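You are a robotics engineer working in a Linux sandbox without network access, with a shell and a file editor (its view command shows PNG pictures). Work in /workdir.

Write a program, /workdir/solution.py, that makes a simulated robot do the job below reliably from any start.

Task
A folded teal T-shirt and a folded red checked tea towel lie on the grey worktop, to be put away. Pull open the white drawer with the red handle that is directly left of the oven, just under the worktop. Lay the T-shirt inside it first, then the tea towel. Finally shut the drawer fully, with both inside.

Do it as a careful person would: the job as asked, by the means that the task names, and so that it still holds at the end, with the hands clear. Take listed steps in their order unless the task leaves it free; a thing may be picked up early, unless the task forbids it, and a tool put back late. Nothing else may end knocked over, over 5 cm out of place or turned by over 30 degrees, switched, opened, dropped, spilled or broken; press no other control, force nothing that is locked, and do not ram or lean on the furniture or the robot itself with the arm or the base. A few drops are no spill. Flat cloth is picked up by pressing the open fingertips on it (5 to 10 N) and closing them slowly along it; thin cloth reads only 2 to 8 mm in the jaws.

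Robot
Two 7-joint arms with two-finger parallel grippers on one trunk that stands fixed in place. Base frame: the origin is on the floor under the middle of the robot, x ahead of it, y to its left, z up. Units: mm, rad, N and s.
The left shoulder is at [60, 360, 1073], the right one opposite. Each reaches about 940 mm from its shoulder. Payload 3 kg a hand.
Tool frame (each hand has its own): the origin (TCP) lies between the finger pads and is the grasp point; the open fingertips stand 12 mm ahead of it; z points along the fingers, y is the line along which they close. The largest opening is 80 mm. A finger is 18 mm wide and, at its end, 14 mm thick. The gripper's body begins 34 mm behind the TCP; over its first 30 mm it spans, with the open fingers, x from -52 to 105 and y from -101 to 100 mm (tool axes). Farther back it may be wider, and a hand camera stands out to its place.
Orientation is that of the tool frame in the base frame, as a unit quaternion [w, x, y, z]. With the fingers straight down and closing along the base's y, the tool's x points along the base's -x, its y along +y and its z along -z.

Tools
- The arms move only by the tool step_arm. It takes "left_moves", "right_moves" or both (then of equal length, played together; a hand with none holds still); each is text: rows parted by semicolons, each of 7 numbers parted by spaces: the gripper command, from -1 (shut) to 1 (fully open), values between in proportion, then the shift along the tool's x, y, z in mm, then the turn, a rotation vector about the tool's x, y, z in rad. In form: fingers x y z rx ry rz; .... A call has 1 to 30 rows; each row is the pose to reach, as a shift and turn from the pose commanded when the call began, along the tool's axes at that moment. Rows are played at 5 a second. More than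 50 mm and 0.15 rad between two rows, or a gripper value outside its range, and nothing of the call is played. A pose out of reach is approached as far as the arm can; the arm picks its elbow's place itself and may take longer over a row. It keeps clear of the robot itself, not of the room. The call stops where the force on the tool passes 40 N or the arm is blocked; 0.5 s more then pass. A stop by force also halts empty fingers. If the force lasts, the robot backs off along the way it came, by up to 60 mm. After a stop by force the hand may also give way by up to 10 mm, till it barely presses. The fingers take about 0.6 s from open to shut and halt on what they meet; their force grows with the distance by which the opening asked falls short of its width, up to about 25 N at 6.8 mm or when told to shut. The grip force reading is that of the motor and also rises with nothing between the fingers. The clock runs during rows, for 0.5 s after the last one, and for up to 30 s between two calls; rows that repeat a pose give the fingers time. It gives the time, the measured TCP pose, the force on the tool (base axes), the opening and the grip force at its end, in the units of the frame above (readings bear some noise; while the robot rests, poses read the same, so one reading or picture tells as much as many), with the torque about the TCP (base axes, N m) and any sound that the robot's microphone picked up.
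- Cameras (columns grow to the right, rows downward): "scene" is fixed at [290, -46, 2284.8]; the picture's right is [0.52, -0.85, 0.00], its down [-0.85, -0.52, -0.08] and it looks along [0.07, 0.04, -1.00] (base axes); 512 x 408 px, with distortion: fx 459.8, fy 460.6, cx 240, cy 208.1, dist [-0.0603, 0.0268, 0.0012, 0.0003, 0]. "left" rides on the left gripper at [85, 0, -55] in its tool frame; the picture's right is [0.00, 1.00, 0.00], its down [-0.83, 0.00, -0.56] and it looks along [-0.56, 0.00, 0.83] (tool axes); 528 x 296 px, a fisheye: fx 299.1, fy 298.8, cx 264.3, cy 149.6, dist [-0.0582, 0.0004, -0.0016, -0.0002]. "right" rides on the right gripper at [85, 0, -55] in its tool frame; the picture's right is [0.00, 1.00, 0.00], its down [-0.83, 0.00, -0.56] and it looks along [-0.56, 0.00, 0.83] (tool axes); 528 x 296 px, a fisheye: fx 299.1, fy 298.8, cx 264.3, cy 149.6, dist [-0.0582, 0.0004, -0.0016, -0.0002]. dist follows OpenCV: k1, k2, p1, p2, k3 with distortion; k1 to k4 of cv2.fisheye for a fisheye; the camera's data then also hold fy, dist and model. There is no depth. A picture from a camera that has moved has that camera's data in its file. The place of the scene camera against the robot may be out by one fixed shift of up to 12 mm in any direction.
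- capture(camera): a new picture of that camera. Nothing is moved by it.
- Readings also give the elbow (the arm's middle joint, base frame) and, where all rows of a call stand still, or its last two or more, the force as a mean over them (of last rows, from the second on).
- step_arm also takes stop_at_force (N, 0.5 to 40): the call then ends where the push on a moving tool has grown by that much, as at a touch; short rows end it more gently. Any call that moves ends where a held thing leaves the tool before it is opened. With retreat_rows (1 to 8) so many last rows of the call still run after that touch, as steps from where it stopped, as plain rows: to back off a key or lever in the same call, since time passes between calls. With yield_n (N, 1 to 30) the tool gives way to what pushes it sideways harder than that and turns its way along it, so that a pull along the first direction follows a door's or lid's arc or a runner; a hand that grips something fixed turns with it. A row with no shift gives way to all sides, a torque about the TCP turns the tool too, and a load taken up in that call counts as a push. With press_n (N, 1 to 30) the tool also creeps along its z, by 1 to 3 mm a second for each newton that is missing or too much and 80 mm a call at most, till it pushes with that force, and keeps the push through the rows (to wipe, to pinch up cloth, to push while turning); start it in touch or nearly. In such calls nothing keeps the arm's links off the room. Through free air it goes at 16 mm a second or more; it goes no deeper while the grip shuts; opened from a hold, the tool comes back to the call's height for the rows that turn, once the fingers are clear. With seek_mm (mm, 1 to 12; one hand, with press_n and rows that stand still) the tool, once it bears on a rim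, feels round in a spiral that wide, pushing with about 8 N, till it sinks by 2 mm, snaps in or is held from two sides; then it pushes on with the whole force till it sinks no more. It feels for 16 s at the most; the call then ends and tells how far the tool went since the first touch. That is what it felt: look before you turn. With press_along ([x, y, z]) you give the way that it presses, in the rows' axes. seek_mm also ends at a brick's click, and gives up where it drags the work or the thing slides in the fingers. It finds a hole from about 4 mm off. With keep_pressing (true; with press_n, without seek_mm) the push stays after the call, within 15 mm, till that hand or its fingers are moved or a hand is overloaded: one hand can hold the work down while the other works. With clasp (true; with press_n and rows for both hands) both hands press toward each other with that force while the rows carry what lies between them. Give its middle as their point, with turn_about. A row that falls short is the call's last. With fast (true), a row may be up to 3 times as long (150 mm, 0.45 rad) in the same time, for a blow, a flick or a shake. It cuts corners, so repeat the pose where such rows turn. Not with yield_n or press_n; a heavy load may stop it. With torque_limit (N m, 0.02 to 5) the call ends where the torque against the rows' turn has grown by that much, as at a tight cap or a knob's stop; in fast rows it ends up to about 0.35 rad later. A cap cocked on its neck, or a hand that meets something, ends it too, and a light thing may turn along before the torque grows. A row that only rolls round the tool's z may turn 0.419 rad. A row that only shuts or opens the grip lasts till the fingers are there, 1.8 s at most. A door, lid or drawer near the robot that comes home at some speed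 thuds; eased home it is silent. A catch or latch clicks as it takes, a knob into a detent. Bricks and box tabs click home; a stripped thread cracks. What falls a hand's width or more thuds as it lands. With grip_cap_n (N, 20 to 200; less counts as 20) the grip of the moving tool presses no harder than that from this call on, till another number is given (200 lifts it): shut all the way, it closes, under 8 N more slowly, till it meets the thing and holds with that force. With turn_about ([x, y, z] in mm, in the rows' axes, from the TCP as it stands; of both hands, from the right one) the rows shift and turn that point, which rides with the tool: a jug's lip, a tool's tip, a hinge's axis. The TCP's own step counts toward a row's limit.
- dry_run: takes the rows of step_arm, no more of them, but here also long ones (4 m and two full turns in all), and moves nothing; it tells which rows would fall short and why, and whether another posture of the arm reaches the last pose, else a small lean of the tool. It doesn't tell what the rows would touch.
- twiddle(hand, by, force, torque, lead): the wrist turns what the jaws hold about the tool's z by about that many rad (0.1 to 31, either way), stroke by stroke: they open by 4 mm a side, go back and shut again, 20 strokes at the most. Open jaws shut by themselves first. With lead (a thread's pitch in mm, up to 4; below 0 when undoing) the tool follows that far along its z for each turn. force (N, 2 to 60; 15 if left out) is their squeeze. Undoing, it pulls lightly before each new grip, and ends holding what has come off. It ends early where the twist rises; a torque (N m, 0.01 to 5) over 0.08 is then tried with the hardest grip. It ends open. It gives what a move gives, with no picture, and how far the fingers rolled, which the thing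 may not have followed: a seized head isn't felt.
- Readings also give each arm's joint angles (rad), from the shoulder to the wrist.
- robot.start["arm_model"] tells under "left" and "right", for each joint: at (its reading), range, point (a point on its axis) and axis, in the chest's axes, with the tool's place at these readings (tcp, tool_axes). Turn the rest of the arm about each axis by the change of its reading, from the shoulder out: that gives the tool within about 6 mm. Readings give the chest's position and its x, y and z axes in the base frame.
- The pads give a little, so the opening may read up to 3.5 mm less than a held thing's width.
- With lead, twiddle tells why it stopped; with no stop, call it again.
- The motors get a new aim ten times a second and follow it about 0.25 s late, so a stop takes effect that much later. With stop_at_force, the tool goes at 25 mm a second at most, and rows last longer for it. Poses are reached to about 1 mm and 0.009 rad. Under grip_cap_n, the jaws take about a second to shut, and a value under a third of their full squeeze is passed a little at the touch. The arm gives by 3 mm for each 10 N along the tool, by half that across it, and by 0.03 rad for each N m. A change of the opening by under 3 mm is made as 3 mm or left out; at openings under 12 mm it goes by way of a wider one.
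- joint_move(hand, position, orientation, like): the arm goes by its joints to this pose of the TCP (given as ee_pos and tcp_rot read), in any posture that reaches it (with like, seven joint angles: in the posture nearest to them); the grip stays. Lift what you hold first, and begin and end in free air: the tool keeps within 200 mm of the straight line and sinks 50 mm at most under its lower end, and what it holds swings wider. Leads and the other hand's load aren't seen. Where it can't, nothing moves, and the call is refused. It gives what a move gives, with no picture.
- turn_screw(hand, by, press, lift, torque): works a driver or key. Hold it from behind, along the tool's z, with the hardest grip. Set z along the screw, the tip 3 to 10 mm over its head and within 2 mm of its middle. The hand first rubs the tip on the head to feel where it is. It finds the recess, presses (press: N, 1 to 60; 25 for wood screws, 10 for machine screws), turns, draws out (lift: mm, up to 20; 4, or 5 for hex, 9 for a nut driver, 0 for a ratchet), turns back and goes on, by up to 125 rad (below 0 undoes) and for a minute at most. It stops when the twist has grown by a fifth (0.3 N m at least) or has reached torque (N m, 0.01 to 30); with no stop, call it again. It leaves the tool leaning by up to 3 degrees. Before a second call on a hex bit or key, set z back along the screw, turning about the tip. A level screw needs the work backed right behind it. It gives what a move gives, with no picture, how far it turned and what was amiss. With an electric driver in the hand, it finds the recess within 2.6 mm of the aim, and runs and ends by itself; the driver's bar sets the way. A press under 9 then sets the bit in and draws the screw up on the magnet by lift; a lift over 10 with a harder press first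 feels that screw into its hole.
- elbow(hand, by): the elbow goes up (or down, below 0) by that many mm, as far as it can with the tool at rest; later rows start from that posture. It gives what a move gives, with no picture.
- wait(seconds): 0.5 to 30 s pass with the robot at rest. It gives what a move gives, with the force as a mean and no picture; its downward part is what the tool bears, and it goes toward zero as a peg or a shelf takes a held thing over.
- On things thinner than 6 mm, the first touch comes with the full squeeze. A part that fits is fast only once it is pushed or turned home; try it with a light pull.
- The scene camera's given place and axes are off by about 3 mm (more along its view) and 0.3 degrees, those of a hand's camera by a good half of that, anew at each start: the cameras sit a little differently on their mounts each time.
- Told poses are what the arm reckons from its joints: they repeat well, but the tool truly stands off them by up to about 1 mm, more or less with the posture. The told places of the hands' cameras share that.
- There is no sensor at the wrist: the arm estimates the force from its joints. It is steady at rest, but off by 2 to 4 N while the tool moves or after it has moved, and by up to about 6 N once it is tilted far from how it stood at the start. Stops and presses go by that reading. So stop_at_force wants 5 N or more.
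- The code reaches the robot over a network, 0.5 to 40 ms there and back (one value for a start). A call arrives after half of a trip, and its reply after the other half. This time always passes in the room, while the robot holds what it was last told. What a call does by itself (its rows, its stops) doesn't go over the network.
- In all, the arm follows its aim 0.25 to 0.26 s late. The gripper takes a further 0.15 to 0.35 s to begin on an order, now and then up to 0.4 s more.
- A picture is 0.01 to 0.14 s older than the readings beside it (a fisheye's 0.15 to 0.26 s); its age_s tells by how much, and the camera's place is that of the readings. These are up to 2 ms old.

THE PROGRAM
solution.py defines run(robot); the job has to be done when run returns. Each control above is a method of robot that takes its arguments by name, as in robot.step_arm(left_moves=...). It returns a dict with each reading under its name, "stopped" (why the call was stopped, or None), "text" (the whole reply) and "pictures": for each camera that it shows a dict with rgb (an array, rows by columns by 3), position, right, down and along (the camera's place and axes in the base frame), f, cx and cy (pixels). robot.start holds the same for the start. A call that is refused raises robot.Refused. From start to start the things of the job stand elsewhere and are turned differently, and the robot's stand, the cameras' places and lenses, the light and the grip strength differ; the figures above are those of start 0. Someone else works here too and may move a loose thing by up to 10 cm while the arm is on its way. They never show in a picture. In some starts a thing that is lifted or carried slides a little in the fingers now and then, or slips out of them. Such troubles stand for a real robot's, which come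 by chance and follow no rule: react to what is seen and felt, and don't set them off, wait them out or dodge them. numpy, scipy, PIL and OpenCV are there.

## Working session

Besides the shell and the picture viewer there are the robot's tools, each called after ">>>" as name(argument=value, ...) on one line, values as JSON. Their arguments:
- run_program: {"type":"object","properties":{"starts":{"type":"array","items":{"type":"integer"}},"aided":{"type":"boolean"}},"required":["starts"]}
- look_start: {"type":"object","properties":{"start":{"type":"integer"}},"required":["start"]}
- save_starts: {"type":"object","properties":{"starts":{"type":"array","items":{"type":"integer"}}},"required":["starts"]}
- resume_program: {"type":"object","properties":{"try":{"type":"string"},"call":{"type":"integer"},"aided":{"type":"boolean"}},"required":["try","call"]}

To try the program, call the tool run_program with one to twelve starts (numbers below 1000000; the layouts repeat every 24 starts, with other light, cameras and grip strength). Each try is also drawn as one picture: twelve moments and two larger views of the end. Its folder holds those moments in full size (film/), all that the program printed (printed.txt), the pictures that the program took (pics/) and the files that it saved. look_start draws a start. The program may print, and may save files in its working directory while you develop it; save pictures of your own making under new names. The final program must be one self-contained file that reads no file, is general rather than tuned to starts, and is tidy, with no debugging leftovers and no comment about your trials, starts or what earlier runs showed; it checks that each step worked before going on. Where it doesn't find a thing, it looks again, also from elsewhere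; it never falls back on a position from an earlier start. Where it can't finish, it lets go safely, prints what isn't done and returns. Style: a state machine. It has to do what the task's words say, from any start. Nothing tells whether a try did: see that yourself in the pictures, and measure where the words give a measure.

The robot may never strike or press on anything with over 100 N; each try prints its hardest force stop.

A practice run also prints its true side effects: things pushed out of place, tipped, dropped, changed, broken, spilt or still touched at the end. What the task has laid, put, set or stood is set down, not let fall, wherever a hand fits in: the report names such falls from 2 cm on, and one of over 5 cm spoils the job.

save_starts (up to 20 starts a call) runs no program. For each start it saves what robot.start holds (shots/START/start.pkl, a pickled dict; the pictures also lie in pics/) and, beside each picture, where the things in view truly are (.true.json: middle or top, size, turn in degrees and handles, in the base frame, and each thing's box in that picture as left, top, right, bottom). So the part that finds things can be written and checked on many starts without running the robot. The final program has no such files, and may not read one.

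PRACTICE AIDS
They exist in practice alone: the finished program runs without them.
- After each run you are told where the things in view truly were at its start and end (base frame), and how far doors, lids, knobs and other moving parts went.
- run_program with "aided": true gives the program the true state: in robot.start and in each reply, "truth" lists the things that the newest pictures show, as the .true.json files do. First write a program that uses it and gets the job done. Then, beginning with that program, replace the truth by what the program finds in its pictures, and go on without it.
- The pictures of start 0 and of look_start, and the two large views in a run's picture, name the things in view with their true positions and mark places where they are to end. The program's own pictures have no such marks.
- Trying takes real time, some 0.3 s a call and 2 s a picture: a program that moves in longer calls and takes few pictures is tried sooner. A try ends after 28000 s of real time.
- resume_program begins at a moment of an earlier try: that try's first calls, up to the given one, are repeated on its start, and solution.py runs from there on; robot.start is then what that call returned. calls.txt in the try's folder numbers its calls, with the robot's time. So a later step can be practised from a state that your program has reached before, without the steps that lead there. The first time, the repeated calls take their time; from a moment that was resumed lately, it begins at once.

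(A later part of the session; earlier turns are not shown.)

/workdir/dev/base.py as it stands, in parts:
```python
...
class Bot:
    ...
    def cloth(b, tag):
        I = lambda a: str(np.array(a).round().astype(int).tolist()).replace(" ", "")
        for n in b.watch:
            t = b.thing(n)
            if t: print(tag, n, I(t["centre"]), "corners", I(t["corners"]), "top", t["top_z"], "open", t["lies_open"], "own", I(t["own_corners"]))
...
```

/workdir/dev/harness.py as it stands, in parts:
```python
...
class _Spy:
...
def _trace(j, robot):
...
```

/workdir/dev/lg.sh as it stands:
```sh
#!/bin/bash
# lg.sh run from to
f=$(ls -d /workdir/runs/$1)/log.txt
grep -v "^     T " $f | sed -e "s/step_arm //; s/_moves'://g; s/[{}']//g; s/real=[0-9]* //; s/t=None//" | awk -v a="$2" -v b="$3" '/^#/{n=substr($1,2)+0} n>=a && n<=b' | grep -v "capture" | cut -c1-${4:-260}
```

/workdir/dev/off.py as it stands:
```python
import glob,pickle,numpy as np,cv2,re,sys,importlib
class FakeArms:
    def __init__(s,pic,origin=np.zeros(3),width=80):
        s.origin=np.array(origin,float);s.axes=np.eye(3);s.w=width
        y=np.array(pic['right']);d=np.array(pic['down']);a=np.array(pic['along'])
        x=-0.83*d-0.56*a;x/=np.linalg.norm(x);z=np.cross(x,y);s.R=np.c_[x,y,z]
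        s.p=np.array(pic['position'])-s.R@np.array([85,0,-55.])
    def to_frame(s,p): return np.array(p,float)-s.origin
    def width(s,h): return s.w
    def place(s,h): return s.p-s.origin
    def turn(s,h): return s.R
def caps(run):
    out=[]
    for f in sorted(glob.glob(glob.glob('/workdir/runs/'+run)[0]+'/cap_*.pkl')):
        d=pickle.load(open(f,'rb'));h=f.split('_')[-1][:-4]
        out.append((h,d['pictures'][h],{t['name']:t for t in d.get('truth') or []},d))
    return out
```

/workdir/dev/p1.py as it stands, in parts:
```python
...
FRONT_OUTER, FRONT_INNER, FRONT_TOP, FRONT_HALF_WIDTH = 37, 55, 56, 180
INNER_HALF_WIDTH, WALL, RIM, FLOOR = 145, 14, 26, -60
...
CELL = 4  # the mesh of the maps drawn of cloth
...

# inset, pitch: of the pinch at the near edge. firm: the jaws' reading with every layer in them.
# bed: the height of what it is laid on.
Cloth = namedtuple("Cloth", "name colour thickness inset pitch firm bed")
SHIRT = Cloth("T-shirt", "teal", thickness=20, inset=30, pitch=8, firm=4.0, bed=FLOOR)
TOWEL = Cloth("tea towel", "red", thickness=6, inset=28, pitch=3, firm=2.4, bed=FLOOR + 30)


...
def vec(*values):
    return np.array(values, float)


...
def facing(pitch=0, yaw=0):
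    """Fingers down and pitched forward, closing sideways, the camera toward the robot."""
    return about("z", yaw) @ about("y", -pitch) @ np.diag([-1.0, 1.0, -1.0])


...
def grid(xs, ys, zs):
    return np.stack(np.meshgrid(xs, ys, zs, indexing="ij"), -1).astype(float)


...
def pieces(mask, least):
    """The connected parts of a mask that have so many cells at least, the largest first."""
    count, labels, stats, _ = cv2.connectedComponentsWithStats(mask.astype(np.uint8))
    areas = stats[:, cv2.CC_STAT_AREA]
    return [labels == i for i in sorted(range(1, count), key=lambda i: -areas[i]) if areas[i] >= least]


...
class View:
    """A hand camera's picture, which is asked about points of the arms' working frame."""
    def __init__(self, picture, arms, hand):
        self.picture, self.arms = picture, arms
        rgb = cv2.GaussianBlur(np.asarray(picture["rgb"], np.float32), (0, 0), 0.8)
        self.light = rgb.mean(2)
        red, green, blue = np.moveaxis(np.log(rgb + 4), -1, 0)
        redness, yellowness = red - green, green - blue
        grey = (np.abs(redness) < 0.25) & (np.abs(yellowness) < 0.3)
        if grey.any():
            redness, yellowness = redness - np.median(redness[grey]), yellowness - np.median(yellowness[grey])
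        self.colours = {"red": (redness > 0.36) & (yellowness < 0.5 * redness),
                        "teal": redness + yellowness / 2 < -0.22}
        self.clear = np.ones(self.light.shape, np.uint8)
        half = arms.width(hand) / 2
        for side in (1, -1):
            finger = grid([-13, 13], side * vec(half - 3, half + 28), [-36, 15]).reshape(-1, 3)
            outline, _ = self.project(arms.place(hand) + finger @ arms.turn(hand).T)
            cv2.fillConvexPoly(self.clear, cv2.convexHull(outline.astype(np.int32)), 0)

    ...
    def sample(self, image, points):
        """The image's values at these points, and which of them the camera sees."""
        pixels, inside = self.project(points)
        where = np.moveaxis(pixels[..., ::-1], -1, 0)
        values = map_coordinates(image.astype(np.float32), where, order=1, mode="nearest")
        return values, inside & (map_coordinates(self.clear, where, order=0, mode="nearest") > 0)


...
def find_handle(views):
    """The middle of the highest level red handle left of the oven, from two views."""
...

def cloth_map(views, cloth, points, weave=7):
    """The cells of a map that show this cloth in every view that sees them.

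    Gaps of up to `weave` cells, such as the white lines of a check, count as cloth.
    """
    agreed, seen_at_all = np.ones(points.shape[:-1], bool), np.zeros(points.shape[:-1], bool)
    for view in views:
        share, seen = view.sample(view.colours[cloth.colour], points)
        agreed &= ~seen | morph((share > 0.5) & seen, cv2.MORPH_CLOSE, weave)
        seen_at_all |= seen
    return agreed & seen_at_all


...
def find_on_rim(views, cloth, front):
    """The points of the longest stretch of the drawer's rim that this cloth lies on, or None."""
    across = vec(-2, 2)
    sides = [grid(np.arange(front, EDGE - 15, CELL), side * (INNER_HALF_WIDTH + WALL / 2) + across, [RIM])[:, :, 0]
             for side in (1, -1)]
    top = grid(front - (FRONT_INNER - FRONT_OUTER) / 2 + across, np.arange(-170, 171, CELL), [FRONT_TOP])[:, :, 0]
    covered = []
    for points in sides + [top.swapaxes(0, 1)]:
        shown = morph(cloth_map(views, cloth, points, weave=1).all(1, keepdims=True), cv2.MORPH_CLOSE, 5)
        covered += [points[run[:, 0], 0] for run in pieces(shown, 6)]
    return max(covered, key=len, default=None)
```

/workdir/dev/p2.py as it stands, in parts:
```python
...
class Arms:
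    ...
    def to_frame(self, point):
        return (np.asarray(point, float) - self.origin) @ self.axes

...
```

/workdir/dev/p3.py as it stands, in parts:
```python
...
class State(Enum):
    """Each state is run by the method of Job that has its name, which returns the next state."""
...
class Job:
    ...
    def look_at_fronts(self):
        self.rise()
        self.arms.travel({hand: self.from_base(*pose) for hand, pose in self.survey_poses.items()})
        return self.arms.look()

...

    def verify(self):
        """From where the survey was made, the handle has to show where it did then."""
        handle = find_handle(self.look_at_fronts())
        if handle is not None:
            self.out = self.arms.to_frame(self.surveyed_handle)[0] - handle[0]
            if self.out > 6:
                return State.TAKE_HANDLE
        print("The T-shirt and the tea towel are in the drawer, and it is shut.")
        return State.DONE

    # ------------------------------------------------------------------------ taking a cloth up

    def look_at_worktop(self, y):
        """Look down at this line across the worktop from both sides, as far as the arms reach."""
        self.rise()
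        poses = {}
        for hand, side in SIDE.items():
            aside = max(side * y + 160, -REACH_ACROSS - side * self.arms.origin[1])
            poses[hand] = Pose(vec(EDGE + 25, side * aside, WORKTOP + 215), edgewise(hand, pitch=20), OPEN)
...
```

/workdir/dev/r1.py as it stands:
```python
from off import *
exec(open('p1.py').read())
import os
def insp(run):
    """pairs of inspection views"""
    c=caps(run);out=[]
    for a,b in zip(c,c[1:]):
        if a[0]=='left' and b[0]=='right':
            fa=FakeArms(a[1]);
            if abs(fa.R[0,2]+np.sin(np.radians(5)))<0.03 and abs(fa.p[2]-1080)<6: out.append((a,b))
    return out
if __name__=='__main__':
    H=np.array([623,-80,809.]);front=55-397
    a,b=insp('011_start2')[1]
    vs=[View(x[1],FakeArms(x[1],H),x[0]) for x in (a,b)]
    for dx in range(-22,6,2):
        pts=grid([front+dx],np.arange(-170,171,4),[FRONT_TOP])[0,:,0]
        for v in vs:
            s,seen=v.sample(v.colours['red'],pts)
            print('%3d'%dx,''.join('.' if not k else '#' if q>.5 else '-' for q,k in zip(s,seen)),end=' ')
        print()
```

```bash
cd /workdir/dev; python3 - <<'E'
s=open('p1.py').read()
s=s.replace('''        self.colours = {"red": (redness > 0.36) & (yellowness < 0.5 * redness),
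                        "teal": redness + yellowness / 2 < -0.22}
''','''        self.colours = {"red": (redness > 0.36) & (yellowness < 0.5 * redness),
                        "pink": (redness > 0.14) & (yellowness < 0.5 * redness),
                        "teal": redness + yellowness / 2 < -0.22}
''')
s=s.replace('''# inset, pitch: of the pinch at the near edge. firm: the jaws' reading with every layer in them.
# bed: the height of what it is laid on.
Cloth = namedtuple("Cloth", "name colour thickness inset pitch firm bed")
SHIRT = Cloth("T-shirt", "teal", thickness=20, inset=30, pitch=8, firm=4.0, bed=FLOOR)
TOWEL = Cloth("tea towel", "red", thickness=6, inset=28, pitch=3, firm=2.4, bed=FLOOR + 30)
''','''# palest: the colour of its palest stripes. inset, pitch: of the pinch at the near edge.
# firm: the jaws' reading with every layer in them. bed: the height of what it is laid on.
Cloth = namedtuple("Cloth", "name colour palest thickness inset pitch firm bed")
SHIRT = Cloth("T-shirt", "teal", "teal", thickness=20, inset=30, pitch=8, firm=4.0, bed=FLOOR)
TOWEL = Cloth("tea towel", "red", "pink", thickness=6, inset=28, pitch=3, firm=2.4, bed=FLOOR + 30)
''')
s=s.replace('''def cloth_map(views, cloth, points, weave=7):
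    """The cells of a map that show this cloth in every view that sees them.
''','''def colour_map(views, colour, points, weave=7):
    """The cells of a map that show this colour in every view that sees them.
''')
s=s.replace("count as cloth.","count too.")
s=s.replace("view.sample(view.colours[cloth.colour], points)","view.sample(view.colours[colour], points)")
s=s.replace("cloth_map(views, cloth, points, weave=1)","colour_map(views, cloth.palest, points, weave=1)")
s=s.replace("cloth_map(views, cloth, ","colour_map(views, cloth.colour, ")
open('p1.py','w').write(s)
E
grep -n "cloth_map" p?.py
cat > r3.py <<'E'
from r1 import *
import json
ST={}
for k,v in {(523,-80):(0,14,18),(523,20):(3,5,12,15,22),(523,-130):(19,23),(573,70):(1,20),(573,-30):(6,7),(623,-80):(2,9,17),(623,-130):(4,8,11),(623,-30):(10,16),(623,20):(13,21)}.items():
    for s in v: ST[s]=np.array([*k,809.])
if __name__=='__main__':
  for r in sorted(glob.glob('/workdir/runs/*')):
    n=os.path.basename(r);H=ST[int(n.split('start')[1])%24]
    if not glob.glob(r+'/cap_*'): continue
    front=55-min(397,H[0]-157)
    for i,(a,b) in enumerate(insp(n)):
        res=[]
        for d in ([0,0,0],[0,5,0],[0,-5,0],[3,0,1],[-3,0,-1]):
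            vs=[View(x[1],FakeArms(x[1],H+d),x[0]) for x in (a,b)]
            f=[find_on_rim(vs,c,front) for c in (TOWEL,SHIRT)]
            res.append('/'.join('-' if q is None else '%d@%d,%d'%(len(q),*q.mean(0)[:2]) for q in f))
        print(n,i,res)
E
python3 r3.py
```

```text
009_start0 0 ['-/-', '-/-', '-/-', '-/-', '-/-']
009_start0 1 ['-/-', '-/-', '-/-', '-/-', '-/-']
009_start1 0 ['-/-', '-/-', '-/-', '-/-', '-/-']
009_start1 1 ['-/-', '-/-', '-/-', '-/-', '-/-']
009_start10 0 ['-/-', '-/-', '-/-', '-/-', '-/-']
009_start10 1 ['-/-', '-/-', '-/-', '-/-', '-/-']
009_start19 0 ['-/-', '-/-', '-/-', '-/-', '-/-']
009_start19 1 ['-/-', '-/-', '-/-', '-/-', '-/-']
009_start2 0 ['-/-', '-/-', '-/-', '-/-', '-/-']
009_start2 1 ['-/-', '-/-', '-/-', '-/-', '-/-']
009_start3 0 ['-/-', '-/-', '-/-', '-/-', '-/-']
009_start3 1 ['-/-', '-/-', '-/-', '-/-', '-/-']
009_start4 0 ['-/-', '-/-', '-/-', '-/-', '-/-']
009_start4 1 ['-/-', '-/-', '-/-', '-/-', '-/-']
009_start6 0 ['-/-', '-/-', '-/-', '-/-', '-/-']
009_start6 1 ['-/-', '-/-', '-/-', '-/-', '-/-']
010_start1 0 ['-/-', '-/-', '-/-', '-/-', '-/-']
010_start13 0 ['-/-', '-/-', '-/-', '-/-', '-/-']
010_start18 0 ['-/-', '-/-', '-/-', '-/-', '-/-']
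010_start19 0 ['-/-', '-/-', '-/-', '-/-', '-/-']
011_start1 0 ['-/-', '-/-', '-/-', '-/-', '-/-']
011_start1 1 ['-/-', '-/-', '-/-', '-/-', '-/-']
011_start1 2 ['-/-', '-/-', '-/-', '-/-', '-/-']
011_start1 3 ['-/-', '-/-', '-/-', '-/-', '-/-']
011_start13 0 ['-/-', '-/-', '-/-', '-/-', '-/-']
011_start13 1 ['-/-', '-/-', '-/-', '-/-', '-/-']
011_start18 0 ['-/-', '-/-', '-/-', '-/-', '-/-']
011_start18 1 ['-/-', '-/-', '-/-', '-/-', '-/-']
011_start19 0 ['-/-', '-/-', '-/-', '-/-', '-/-']
011_start19 1 ['-/-', '-/-', '-/-', '-/-', '-/-']
011_start2 0 ['-/-', '-/-', '-/-', '-/-', '-/-']
011_start2 1 ['56@-353,-4/-', '29@-353,-62/-', '29@-353,-54/-', '29@-353,-58/-', '55@-353,-2/-']
011_start6 0 ['-/72@-200,150', '-/72@-200,150', '-/72@-200,150', '-/71@-202,150', '-/73@-198,150']
011_start6 1 ['-/52@-208,150', '-/50@-204,150', '-/54@-212,150', '-/52@-212,150', '-/51@-206,150']
011_start6 2 ['-/31@-178,150', '-/30@-176,150', '-/33@-178,150', '-/31@-182,150', '-/31@-174,150']
011_start6 3 ['-/-', '-/-', '-/-', '-/-', '-/-']
011_start6 4 ['69@-206,-154/-', '68@-208,-154/-', '44@-160,-154/-', '68@-208,-154/-', '70@-204,-154/-']
011_start6 5 ['-/-', '-/-', '-/-', '-/-', '-/-']
```

```bash
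cd /workdir/dev; cat >> p1.py <<'E'


def hangs_out(views, cloth):
    """Does this cloth show on the shut drawer's front, between the handle and the worktop?"""
    points = grid([FRONT_OUTER - 3], np.arange(-170, 171, CELL), np.arange(16, FRONT_TOP, CELL))[0]
    return any(pieces(colour_map([view], cloth.colour, points, weave=1), 12) for view in views)
E
cat > r4.py <<'E'
from r3 import *
for r in sorted(glob.glob('/workdir/runs/*')):
    n=os.path.basename(r);H=ST[int(n.split('start')[1])%24]
    if not glob.glob(r+'/cap_*') or n<'008': continue
    c=caps(n);res=[]
    for a,b in zip(c,c[1:]):
        if a[0]=='left' and b[0]=='right' and abs(FakeArms(b[1]).p[2]-980)<4 and abs(FakeArms(b[1]).p[0]-360)<4:
            vs=[View(x[1],FakeArms(x[1],H),x[0]) for x in (a,b)]
            pts=grid([FRONT_OUTER - 3], np.arange(-170, 171, CELL), np.arange(16, FRONT_TOP, CELL))[0]
            res.append([(hangs_out(vs,cl),[int(colour_map([v],cl.colour,pts,1).sum()) for v in vs]) for cl in (TOWEL,SHIRT)])
    print(n,res)
E
python3 r4.py
cat > r5.py <<'E'
from r3 import *
ims=[]
for n in sys.argv[1:]:
    for i,(a,b) in enumerate(insp(n)):
        im=cv2.cvtColor(np.asarray(a[1]['rgb'],'u1'),cv2.COLOR_RGB2BGR)[10:290,50:420].copy()
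        if im.mean()<70: im=(255*(im/255.)**0.7).astype('u1')
        cv2.putText(im,'%s %d'%(n,i),(5,20),0,0.6,(0,255,255),2);ims.append(im)
while len(ims)%4: ims.append(ims[0]*0)
cv2.imwrite('t.png',np.vstack([np.hstack(ims[i:i+4]) for i in range(0,len(ims),4)]))
E
python3 r5.py 011_start13 011_start19 011_start18 011_start1 011_start6
```

```text
008_start0 [[(False, [0, 0]), (False, [0, 0])]]
008_start1 [[(False, [0, 0]), (False, [0, 0])]]
008_start21 [[(False, [0, 0]), (False, [0, 0])]]
008_start4 [[(False, [0, 0]), (False, [0, 0])]]
008_start5 [[(False, [0, 0]), (False, [0, 0])]]
008_start7 [[(False, [0, 0]), (False, [0, 0])]]
009_start0 [[(False, [0, 0]), (False, [0, 0])], [(False, [0, 0]), (False, [0, 0])]]
009_start1 [[(False, [0, 0]), (False, [0, 0])], [(False, [0, 0]), (False, [0, 0])]]
009_start10 [[(False, [0, 0]), (False, [0, 0])], [(False, [0, 0]), (False, [0, 0])]]
009_start13 [[(False, [0, 0]), (False, [0, 0])]]
009_start19 [[(False, [0, 0]), (False, [0, 0])], [(False, [0, 0]), (False, [0, 0])]]
009_start2 [[(False, [0, 0]), (False, [0, 0])], [(False, [0, 0]), (False, [0, 0])], [(False, [0, 0]), (False, [0, 0])]]
009_start3 [[(False, [0, 0]), (False, [0, 0])], [(False, [0, 0]), (False, [0, 0])]]
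009_start4 [[(False, [0, 0]), (False, [0, 0])], [(False, [0, 0]), (False, [0, 0])]]
009_start6 [[(False, [0, 0]), (False, [0, 0])], [(False, [0, 0]), (False, [0, 0])]]
010_start1 [[(False, [0, 0]), (False, [0, 0])]]
010_start13 [[(False, [0, 0]), (False, [0, 0])]]
010_start18 [[(False, [0, 0]), (False, [0, 0])]]
010_start19 [[(False, [0, 0]), (False, [0, 0])]]
011_start1 [[(False, [0, 0]), (False, [0, 0])], [(False, [0, 0]), (False, [0, 0])]]
011_start13 [[(False, [0, 0]), (False, [0, 0])], [(False, [0, 0]), (False, [0, 0])]]
011_start18 [[(False, [0, 0]), (False, [0, 0])], [(False, [0, 0]), (False, [0, 0])]]
011_start19 [[(False, [0, 0]), (False, [0, 0])], [(False, [0, 0]), (False, [0, 0])]]
011_start2 [[(False, [0, 0]), (False, [0, 0])], [(True, [133, 237]), (False, [0, 0])]]
011_start6 [[(False, [0, 0]), (False, [0, 0])], [(False, [0, 0]), (False, [0, 0])]]
```

View /workdir/dev/t.png

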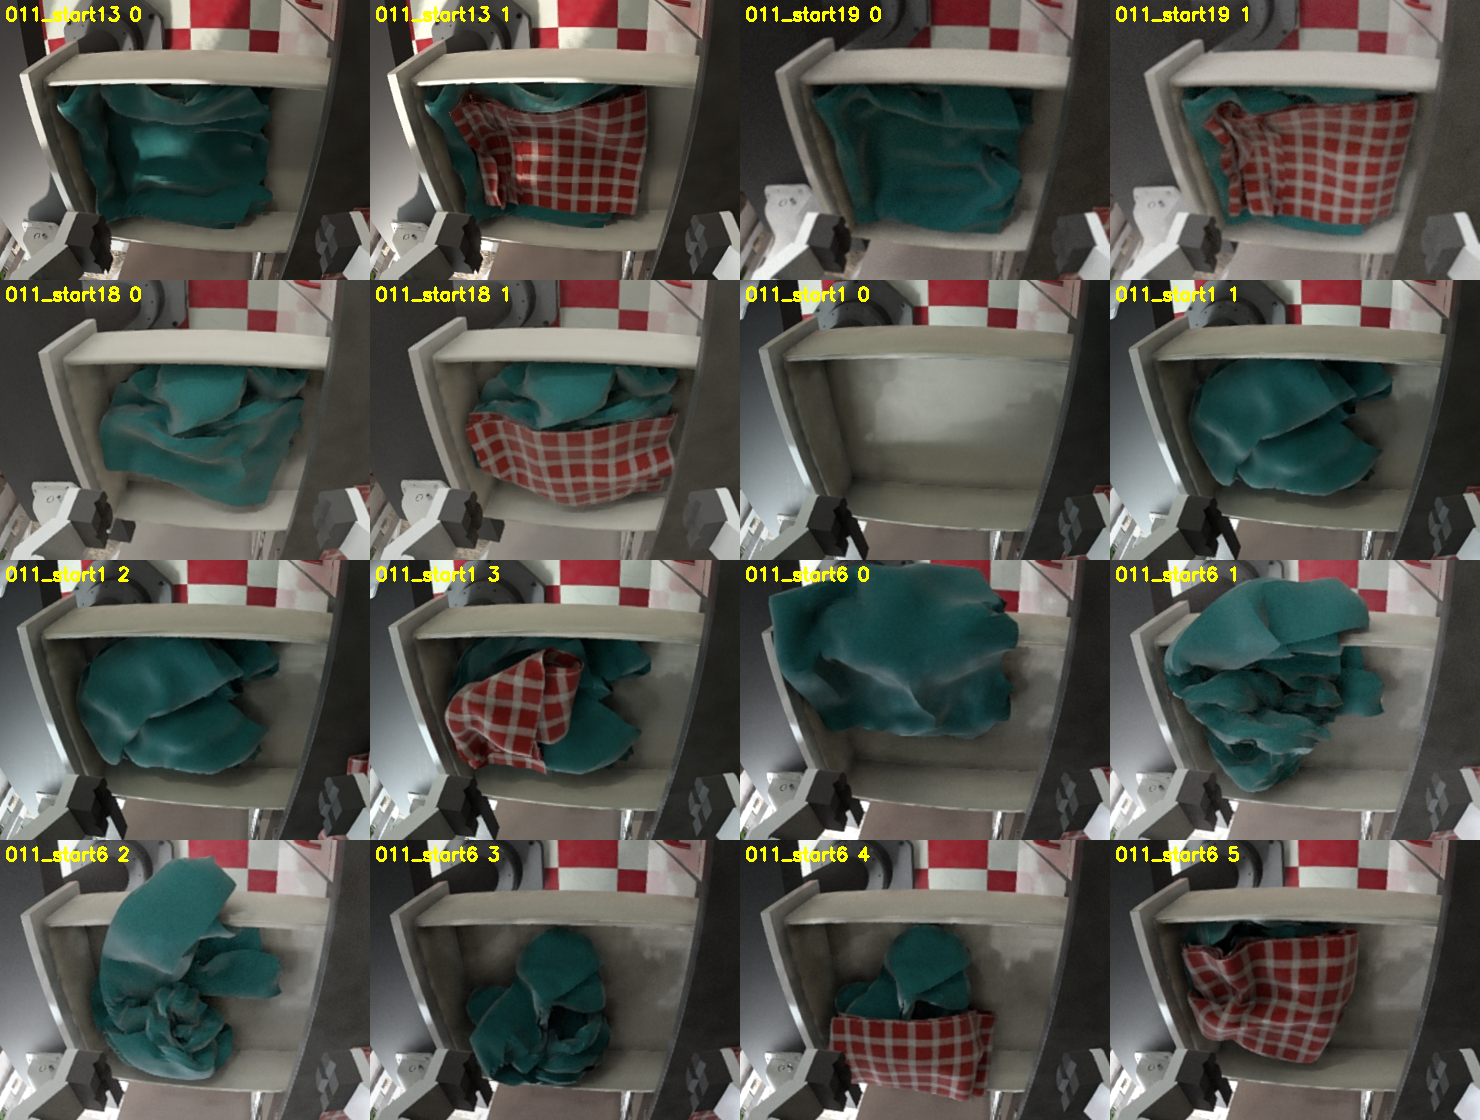

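```bash
cd /workdir/dev; python3 - <<'E'
s=open('p3.py').read()
old=s[s.index("    def verify(self):"):s.index("    # ------------------------------------------------------------------------ taking a cloth up")]
new='''    def verify(self):
        """From where the survey was made, the handle has to show as it did then, and no cloth."""
        views = self.look_at_fronts()
        if hangs_out(views, TOWEL) or hangs_out(views, SHIRT):
            self.jammed, self.to_lay = True, [self.cloth]
            return State.TAKE_HANDLE
        handle = find_handle(views)
        if handle is not None:
            self.out = max(0.0, self.arms.to_frame(self.surveyed_handle)[0] - handle[0])
        if self.out > 6 or (handle is None and self.visits[State.VERIFY] < 2):
            return State.TAKE_HANDLE
        print("The T-shirt and the tea towel are in the drawer, and it is shut.")
        return State.DONE

'''
s=s.replace(old,new)
open('p3.py','w').write(s)
E
cat > e10.py <<'E'
def run(robot):
    robot = _Spy(robot); j = Job(robot); a = j.arms
    rest = {"left": [0.506, 0.044, 0.099, 2.325, -0.005, 0.775, 0.611], "right": [0.009, -0.386, 0.093, 2.744, 0.049, 0.782, 0.059]}
    late = a.reading["time_s"] > 130
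    def survey():
        a.rest_joints = rest
        a.origin = vec(622.7, -82.9, 809.1); j.surveyed_handle = a.origin; j.puller = "left"; j.was_gripped = True
        j.survey_poses = {"left": (vec(370, 160, 1100), facing(14)), "right": (vec(360, -160, 980), facing(26))}
        j.cloth = TOWEL; j.to_lay = [] if late else [TOWEL]; j.out = 0.0 if late else 397.0
        j.puller_joints = [0.4, -0.14, 1.01, 2.5, -0.96, 0.84, 0.56]
        j.survey_views = []
        return State.VERIFY if late else State.INSPECT
    j.survey = survey
    _trace(j, robot)
    j.run()
E
cat p1.py p2.py p3.py harness.py e10.py > ../solution.py; tail -32 ../runs/011_start2/calls.txt | cut -c1-100
```

```text
53 78.6 s capture
54 78.7 s capture
55 81.2 s step_arm
56 83.1 s step_arm
57 88.2 s step_arm
58 91.2 s step_arm
59 93.1 s step_arm
60 98.6 s step_arm
61 101.3 s step_arm
62 102.4 s step_arm
63 103.4 s step_arm
64 106.0 s step_arm
65 106.1 s capture
66 106.1 s capture
67 108.3 s step_arm
68 112.0 s joint_move
69 113.2 s step_arm
70 114.5 s step_arm
71 114.6 s capture
72 115.9 s step_arm
73 117.9 s step_arm
74 120.2 s step_arm
75 121.9 s step_arm
76 123.6 s step_arm
77 126.0 s step_arm
78 127.5 s step_arm
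79 129.2 s step_arm
80 131.0 s step_arm
81 132.1 s step_arm
82 136.4 s step_arm
83 136.4 s capture
84 136.5 s capture
```

>>> resume_program(try="runs/011_start2", call=82, aided=true)

```text
start 2: the program ran to its end; ended at 227 s after 54 calls; force stops 0; side effects: none; picture: runs/012_start2/film.png
truly, at the start (base frame, mm): cooker side drawer middle [858.0, -80.0, 778.0], slid to 0.0 (shut 0.0, open 405.0); t-shirt middle [838.0, 182.0, 903.0], its own corners (two of the hem, then the upper outer ends) [[1024.0, 137.0, 898.0], [1026.0, 226.0, 898.0], [874.0, 116.0, 903.0], [885.0, 246.0, 899.0]], the middle of its top edge [993.0, 181.0, 896.0], 28% lying open; tea towel middle [850.0, -179.0, 893.0], its own corners [[683.0, -65.0, 891.0], [685.0, -69.0, 893.0], [692.0, -68.0, 894.0], [696.0, -68.0, 896.0]], 27% lying open; oven mode dial middle [643.0, -390.0, 807.0], turned to 0.0 degrees (shut 0.0, open 270.0); hob power key middle [744.0, -530.0, 896.0], slid to -0.0 (shut 0.0, open 2.0); dishwasher start button middle [647.0, 562.0, 771.0], slid to -0.0 (shut 0.0, open 2.0); hob minus key middle [744.0, -570.0, 896.0], slid to -0.0 (shut 0.0, open 2.0); hob plus key middle [744.0, -610.0, 896.0], slid to -0.0 (shut 0.0, open 2.0)
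truly, at the end (base frame, mm): cooker side drawer middle [858.0, -80.0, 778.0], slid to -0.0 (shut 0.0, open 405.0); oven mode dial middle [643.0, -390.0, 807.0], turned to 0.0 degrees (shut 0.0, open 270.0)
truly, parts that move: cooker side drawer slides from 0 (shut) to 405 (open) mm: 0 at the start, 0 to 397.5 on the way, -0 at the end; oven mode dial turns from 0 (shut) to 270 (open) degrees: 0 at the start, 0 to 0 on the way, 0 at the end; hob power key slides from 0 (shut) to 2 (open) mm: -0 at the start, -0 to -0 on the way, -0 at the end; dishwasher start button slides from 0 (shut) to 2 (open) mm: -0 at the start, -0 to -0 on the way, -0 at the end; hob minus key slides from 0 (shut) to 2 (open) mm: -0 at the start, -0 to -0 on the way, -0 at the end; hob plus key slides from 0 (shut) to 2 (open) mm: -0 at the start, -0 to -0 on the way, -0 at the end; cooker side door turns from 0 (shut) to 92 (open) degrees: 0 at the start, 0 to 0 on the way, 0 at the end; hob one zone key slides from 0 (shut) to 2 (open) mm: -0 at the start, -0 to -0 on the way, -0 at the end
The T-shirt and the tea towel are in the drawer, and it is shut.
survey verify take_handle pull inspect tuck inspect take_handle push verify t=226.8
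```

View /workdir/runs/012_start2/film.png

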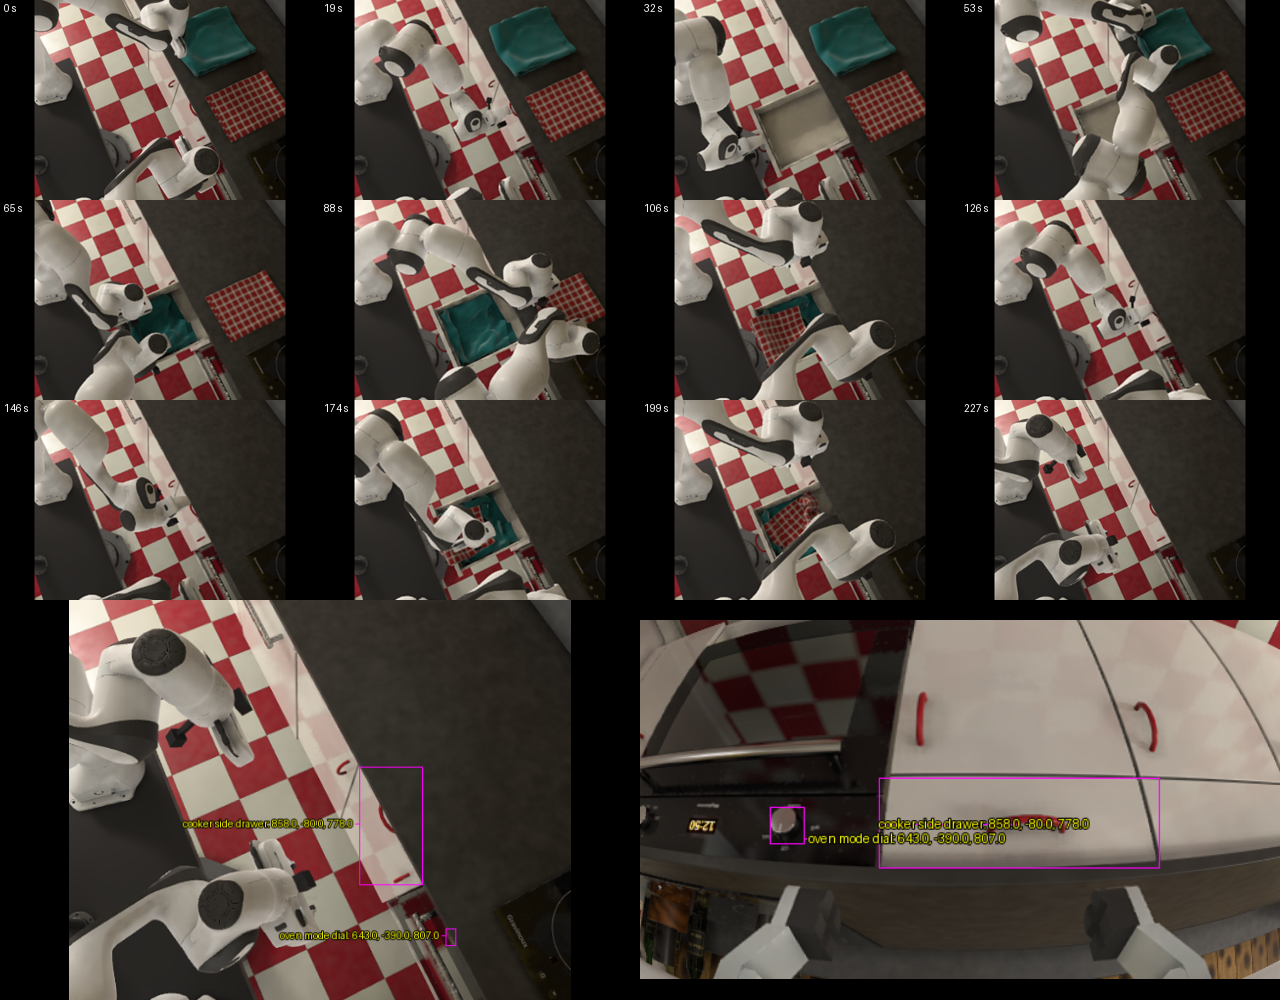

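```bash
cd /workdir/dev; ./lg.sh 012_start2 1 60 170 | grep -v "^     r " | cut -c1-150; grep "     T " ../runs/012_start2/log.txt | cut -c1-150
```

```text
#1 right 3 t=137.7 
#2 left 2, right 2 t=138.6 
     l p=[ 370  160 1100] F=[0 0 0] w=80.0 g=0.1 q=[ 0.32 -0.74  0.29  2.7   0.08  0.95  0.52]
==== take_handle
#5 right 3 t=140.0 
#6 right 7 t=141.9 
#7 left 15 t=146.1 
     l p=[515 -83 979] F=[ 0 -1  1] w=43.0 g=0.1 q=[ 0.21  0.31  0.67  2.1  -1.43  0.73  0.36]
#8 left 6 t=147.8 
     l p=[514 -83 829] F=[1 0 0] w=43.0 g=0.1 q=[ 0.55  0.74  0.46  2.09 -2.21  1.41  1.09]
#10 left 10 t=150.4 
     l p=[625 -82 808] F=[-1  0  1] w=43.0 g=0.1 q=[ 0.5   0.9   0.36  1.8  -2.33  1.24  1.02]
#11 left 4, yield_n: 7 t=152.2 
     l p=[626 -82 809] F=[0 0 4] w=10.3 g=20.0 q=[ 0.5   0.9   0.36  1.8  -2.34  1.24  1.03]
==== pull
#12 left 5 t=153.7 
     l p=[606 -82 809] F=[ 5 -1  4] w=10.3 g=19.7 q=[ 0.52  0.87  0.37  1.85 -2.32  1.28  1.04]
#13 left 5 t=155.2 
     l p=[513 -82 809] F=[ 3 -3  2] w=10.3 g=20.7 q=[ 0.59  0.78  0.43  2.06 -2.22  1.41  1.12]
#14 left 6 t=157.0 
     l p=[403 -82 810] F=[2 2 6] w=10.6 g=20.2 q=[ 0.37  0.59  0.67  2.23 -1.8   0.93  0.87]
#15 left 9 t=159.3 
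     l p=[227 -82 810] F=[ 3  4 13] w=10.6 g=20.0 q=[ 0.56  0.54  0.84  2.4  -1.59  1.13  1.08]
#16 left 1 t=161.3 
     l p=[224 -82 809] F=[-4  0  0] w=42.8 g=0.0 q=[ 0.56  0.54  0.84  2.4  -1.59  1.13  1.08]
#17 left 3 t=162.4 
     l p=[199 -83 836] F=[0 1 1] w=43.5 g=0.1 q=[ 0.56  0.46  0.91  2.43 -1.49  1.13  1.05]
#18 left 4 t=163.8 
     l p=[224 -83 979] F=[ 1 -1  2] w=43.5 g=0.1 q=[ 0.38 -0.15  1.03  2.5  -0.95  0.84  0.55]
==== inspect
#19 left 3 t=165.0 
     l p=[ 225  -84 1061] F=[0 1 1] w=43.5 g=0.1 q=[ 0.52 -0.37  0.87  2.48 -0.68  0.86  0.25]
#20 left 15, right 15 t=168.7 
     l p=[ 524  108 1079] F=[1 0 0] w=79.6 g=0.1 q=[ 0.51 -0.02 -0.02  2.06  0.04  1.18 -1.11]
==== tuck
#23 right 4 t=170.1 
#24 left 7 t=172.1 
     l p=[ 388 -137 1041] F=[1 0 0] w=79.6 g=0.0 q=[ 0.76  0.18  0.24  1.93 -0.05  1.04 -0.55]
#25 left 5 t=173.6 
     l p=[ 388 -137  841] F=[ 0 -1  1] w=79.6 g=0.1 q=[ 0.81  0.49  0.18  2.05 -0.15  0.62 -0.48]
#26 left 15, stop_at_force: 8 t=177.3  STOP in row 15 (left hand): the force on the tool changed by as much as was asked; the 
     l p=[ 390 -138  777] F=[ 0 -1  3] w=79.4 g=0.0 q=[ 0.81  0.64  0.17  2.01 -0.18  0.52 -0.48]
#27 left 7, press_n: 8, press_along: [0.0043, 0.0127, 0.9999] t=179.3 
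     l p=[ 390 -138  775] F=[1 0 8] w=79.4 g=0.1 q=[ 0.82  0.64  0.16  2.01 -0.18  0.51 -0.47]
#28 left 6, press_n: 8, press_along: [0.0043, 0.0127, 0.9999] t=188.0 
     l p=[ 390 -138  773] F=[1 2 8] w=6.4 g=4.1 q=[ 0.82  0.64  0.16  2.   -0.18  0.51 -0.47]
#29 left 13 t=191.2 
     l p=[ 508  -66 1022] F=[ 0 -2 -1] w=3.2 g=19.9 q=[ 0.59  0.26  0.18  1.87 -0.05  1.02 -0.78]
#30 left 9 t=193.5 
     l p=[511 -67 820] F=[0 0 1] w=3.2 g=20.0 q=[ 0.63  0.59  0.13  1.94 -0.12  0.62 -0.74]
#31 left 1 t=195.0 
     l p=[511 -67 820] F=[0 0 0] w=51.8 g=0.1 q=[ 0.63  0.59  0.13  1.94 -0.12  0.62 -0.74]
#32 left 3 t=196.2 
     l p=[521 -67 930] F=[-2 -2 -1] w=51.8 g=0.0 q=[ 0.6   0.4   0.16  1.9  -0.08  0.84 -0.77]
==== inspect
#33 left 4 t=197.5 
     l p=[ 521  -67 1059] F=[ 0 -1  0] w=51.8 g=0.0 q=[ 0.58  0.26  0.18  1.77 -0.05  1.12 -0.79]
#34 left 4, right 4 t=199.0 
     l p=[ 523  108 1081] F=[ 0 -1 -2] w=79.8 g=0.1 q=[ 0.4  -0.02  0.09  2.05  0.04  1.19 -1.1 ]
==== take_handle
#37 right 4 t=200.5 
#38 joint_move hand: left t=203.4 
     l p=[225 -82 979] F=[2 0 1] w=79.8 g=0.0 q=[ 0.39 -0.15  1.01  2.51 -0.95  0.83  0.55]
#39 left 1 t=204.7 
     l p=[226 -83 979] F=[0 1 0] w=43.7 g=0.0 q=[ 0.39 -0.15  1.01  2.51 -0.96  0.83  0.55]
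#40 left 4 t=206.0 
     l p=[194 -83 839] F=[-2  0  0] w=43.7 g=0.0 q=[ 0.56  0.45  0.93  2.43 -1.48  1.13  1.05]
#42 left 4 t=207.4 
     l p=[226 -83 809] F=[-5  1  5] w=43.7 g=0.0 q=[ 0.57  0.54  0.83  2.4  -1.6   1.13  1.08]
#43 left 4, yield_n: 7 t=209.3 
     l p=[229 -83 809] F=[1 2 4] w=10.8 g=20.1 q=[ 0.57  0.54  0.83  2.4  -1.6   1.13  1.07]
==== push
#44 left 9 t=211.7 
     l p=[403 -83 809] F=[-2  0 10] w=10.8 g=20.3 q=[ 0.39  0.58  0.64  2.22 -1.79  0.92  0.87]
#45 left 6 t=213.4 
     l p=[515 -83 808] F=[-3  3  8] w=10.3 g=20.1 q=[ 0.59  0.79  0.42  2.05 -2.22  1.42  1.12]
#46 left 5 t=214.9 
     l p=[606 -83 808] F=[-2  2  9] w=10.3 g=20.0 q=[ 0.54  0.87  0.35  1.85 -2.31  1.27  1.05]
#47 left 11, stop_at_force: 12 t=217.5  STOP in row 10 (left hand): the force on the tool changed by as much as was asked; the  ~heard: click
     l p=[627 -83 808] F=[-2  0  5] w=10.3 g=19.5 q=[ 0.52  0.9   0.34  1.79 -2.33  1.23  1.03]
#48 left 1 t=218.7 
     l p=[627 -83 806] F=[-1  0  1] w=44.4 g=0.2 q=[ 0.52  0.9   0.34  1.79 -2.33  1.22  1.03]
#49 left 6 t=220.4 
     l p=[515 -83 828] F=[ 1 -1  1] w=44.4 g=0.1 q=[ 0.6   0.73  0.41  2.08 -2.2   1.39  1.11]
#50 left 6 t=222.2 
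     l p=[514 -84 979] F=[ 1 -1  0] w=44.4 g=0.0 q=[ 0.29  0.3   0.59  2.1  -1.4   0.71  0.35]
==== verify
#51 left 3 t=223.3 
     l p=[ 514  -84 1060] F=[-1  0  0] w=44.4 g=0.0 q=[ 0.25  0.14  0.63  2.09 -1.17  0.71  0.12]
#52 left 15, right 15 t=226.8 
     l p=[ 368  160 1100] F=[0 0 0] w=80.0 g=0.0 q=[ 0.32 -0.74  0.29  2.71  0.09  0.94  0.52]
     T t-shirt [808,-79,770] [[686,-222,796],[979,-219,751],[964,59,769],[684,53,801]] top 844.0 open 0.24 own [[995,-123,754],[974,-37,757],[874,-53,
     T tea towel [731,-82,816] [[632,-194,836],[871,-186,810],[882,9,804],[626,27,830]] top 870.0 open 0.19 own [[652,29,813],[643,20,811],[636,26,809
     T t-shirt [808,-79,770] [[686,-222,796],[979,-219,751],[964,59,769],[684,53,801]] top 844.0 open 0.24 own [[995,-123,754],[974,-37,757],[874,-53,
     T tea towel [731,-82,816] [[632,-194,836],[871,-186,810],[882,9,804],[626,27,830]] top 870.0 open 0.19 own [[652,29,813],[643,20,811],[636,26,809
     T t-shirt [808,-79,770] [[686,-222,796],[979,-219,751],[964,59,769],[684,53,801]] top 844.0 open 0.24 own [[995,-123,754],[974,-37,757],[874,-53,
     T tea towel [731,-82,816] [[632,-194,836],[871,-186,810],[882,9,804],[626,27,830]] top 870.0 open 0.19 own [[652,29,813],[643,20,811],[636,26,809
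     T t-shirt [416,-79,770] [[295,-222,796],[587,-219,751],[572,59,769],[292,53,801]] top 843.0 open 0.24 own [[603,-123,754],[582,-37,757],[482,-53,
     T tea towel [340,-82,815] [[479,-185,810],[490,9,803],[242,29,832],[242,-193,837]] top 875.0 open 0.19 own [[261,29,812],[258,21,811],[252,28,810
     T t-shirt [416,-79,770] [[295,-222,796],[587,-219,751],[572,59,769],[292,53,801]] top 843.0 open 0.24 own [[603,-123,754],[582,-37,757],[482,-53,
     T tea towel [340,-82,815] [[479,-185,810],[490,9,803],[242,29,832],[242,-193,837]] top 875.0 open 0.19 own [[261,29,812],[258,21,811],[252,28,810
     T t-shirt [412,-80,767] [[287,-223,778],[582,-219,751],[566,59,768],[290,55,779]] top 844.0 open 0.24 own [[598,-123,755],[576,-37,757],[476,-53,
     T tea towel [480,-62,788] [[322,-192,798],[589,-139,797],[577,63,784],[286,-8,815]] top 854.0 open 0.21 own [[286,-8,815],[348,-8,824],[398,-6,78
     T t-shirt [412,-80,767] [[287,-223,778],[582,-219,751],[566,59,768],[290,55,779]] top 844.0 open 0.24 own [[598,-123,755],[576,-37,757],[476,-53,
     T tea towel [480,-62,788] [[322,-192,798],[589,-139,797],[577,63,784],[286,-8,815]] top 854.0 open 0.21 own [[286,-8,815],[348,-8,824],[398,-6,78
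     T t-shirt [412,-80,767] [[287,-223,778],[582,-219,751],[566,59,768],[290,55,779]] top 844.0 open 0.24 own [[598,-123,755],[576,-37,757],[476,-53,
     T tea towel [480,-62,788] [[322,-192,798],[589,-139,797],[577,63,784],[286,-8,815]] top 854.0 open 0.21 own [[286,-8,815],[348,-8,824],[398,-6,78
     T t-shirt [809,-80,767] [[685,-223,778],[979,-219,751],[963,59,768],[687,55,779]] top 844.0 open 0.24 own [[995,-123,755],[974,-37,757],[874,-53,
     T tea towel [876,-63,788] [[719,-194,797],[985,-139,797],[974,63,784],[684,-8,815]] top 854.0 open 0.21 own [[684,-8,815],[745,-8,825],[795,-6,78
     T t-shirt [809,-80,767] [[685,-223,778],[979,-219,751],[963,59,768],[687,55,779]] top 844.0 open 0.24 own [[995,-123,755],[974,-37,757],[874,-53,
     T tea towel [876,-63,788] [[719,-194,797],[985,-139,797],[974,63,784],[684,-8,815]] top 854.0 open 0.21 own [[684,-8,815],[745,-8,825],[795,-6,78
```

```bash
cd /workdir/dev; for r in 011_start13 011_start19 011_start18 011_start1 011_start6; do echo $r; grep "     T " ../runs/$r/log.txt | tail -2 | cut -c1-115; done; cat p1.py p2.py p3.py harness.py > ../solution.py; tail -8 ../solution.py; python3 -m pyflakes ../solution.py 2>&1 | head
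```

```text
011_start13
     T t-shirt [806,26,769] [[684,-114,800],[981,-121,751],[979,164,776],[684,161,791]] top 849.0 open 0.23 own [[9
     T tea towel [837,21,778] [[722,-82,802],[984,-93,791],[977,130,761],[731,132,807]] top 835.0 open 0.19 own [[7
011_start19
     T t-shirt [710,-129,769] [[584,-273,778],[862,-274,773],[875,12,772],[587,12,780]] top 846.0 open 0.23 own [[8
     T tea towel [741,-136,779] [[616,-244,800],[885,-255,771],[896,-30,763],[606,-45,829]] top 832.0 open 0.21 own
011_start18
     T t-shirt [747,-59,780] [[834,-203,768],[891,41,768],[607,-5,761],[584,-137,793]] top 848.0 open 0.19 own [[88
     T tea towel [754,-126,803] [[610,-139,807],[905,-221,750],[895,-32,775],[593,-31,805]] top 838.0 open 0.18 own
011_start1
     T t-shirt [767,77,778] [[662,-46,781],[916,-41,765],[905,189,782],[660,161,772]] top 835.0 open 0.18 own [[934
     T tea towel [731,91,828] [[786,-12,833],[844,177,821],[803,199,828],[635,17,822]] top 870.0 open 0.11 own [[78
011_start6
     T t-shirt [745,-17,780] [[647,-108,757],[854,-122,758],[849,88,765],[664,98,796]] top 843.0 open 0.16 own [[85
     T tea towel [768,-16,818] [[844,-137,764],[884,77,780],[650,77,822],[641,-78,821]] top 865.0 open 0.16 own [[6
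def _trace(j, robot):
    robot._states = []
    for st in State:
        if st is not State.DONE: setattr(j, st.name.lower(), _wrap(robot, st.name.lower(), getattr(j, st.name.lower())))
    r = j.run
    def run2():
        r(); print(" ".join(robot._states), "t=%s" % j.arms.reading.get("time_s"))
    j.run = run2
python3.13: No module named pyflakes
```

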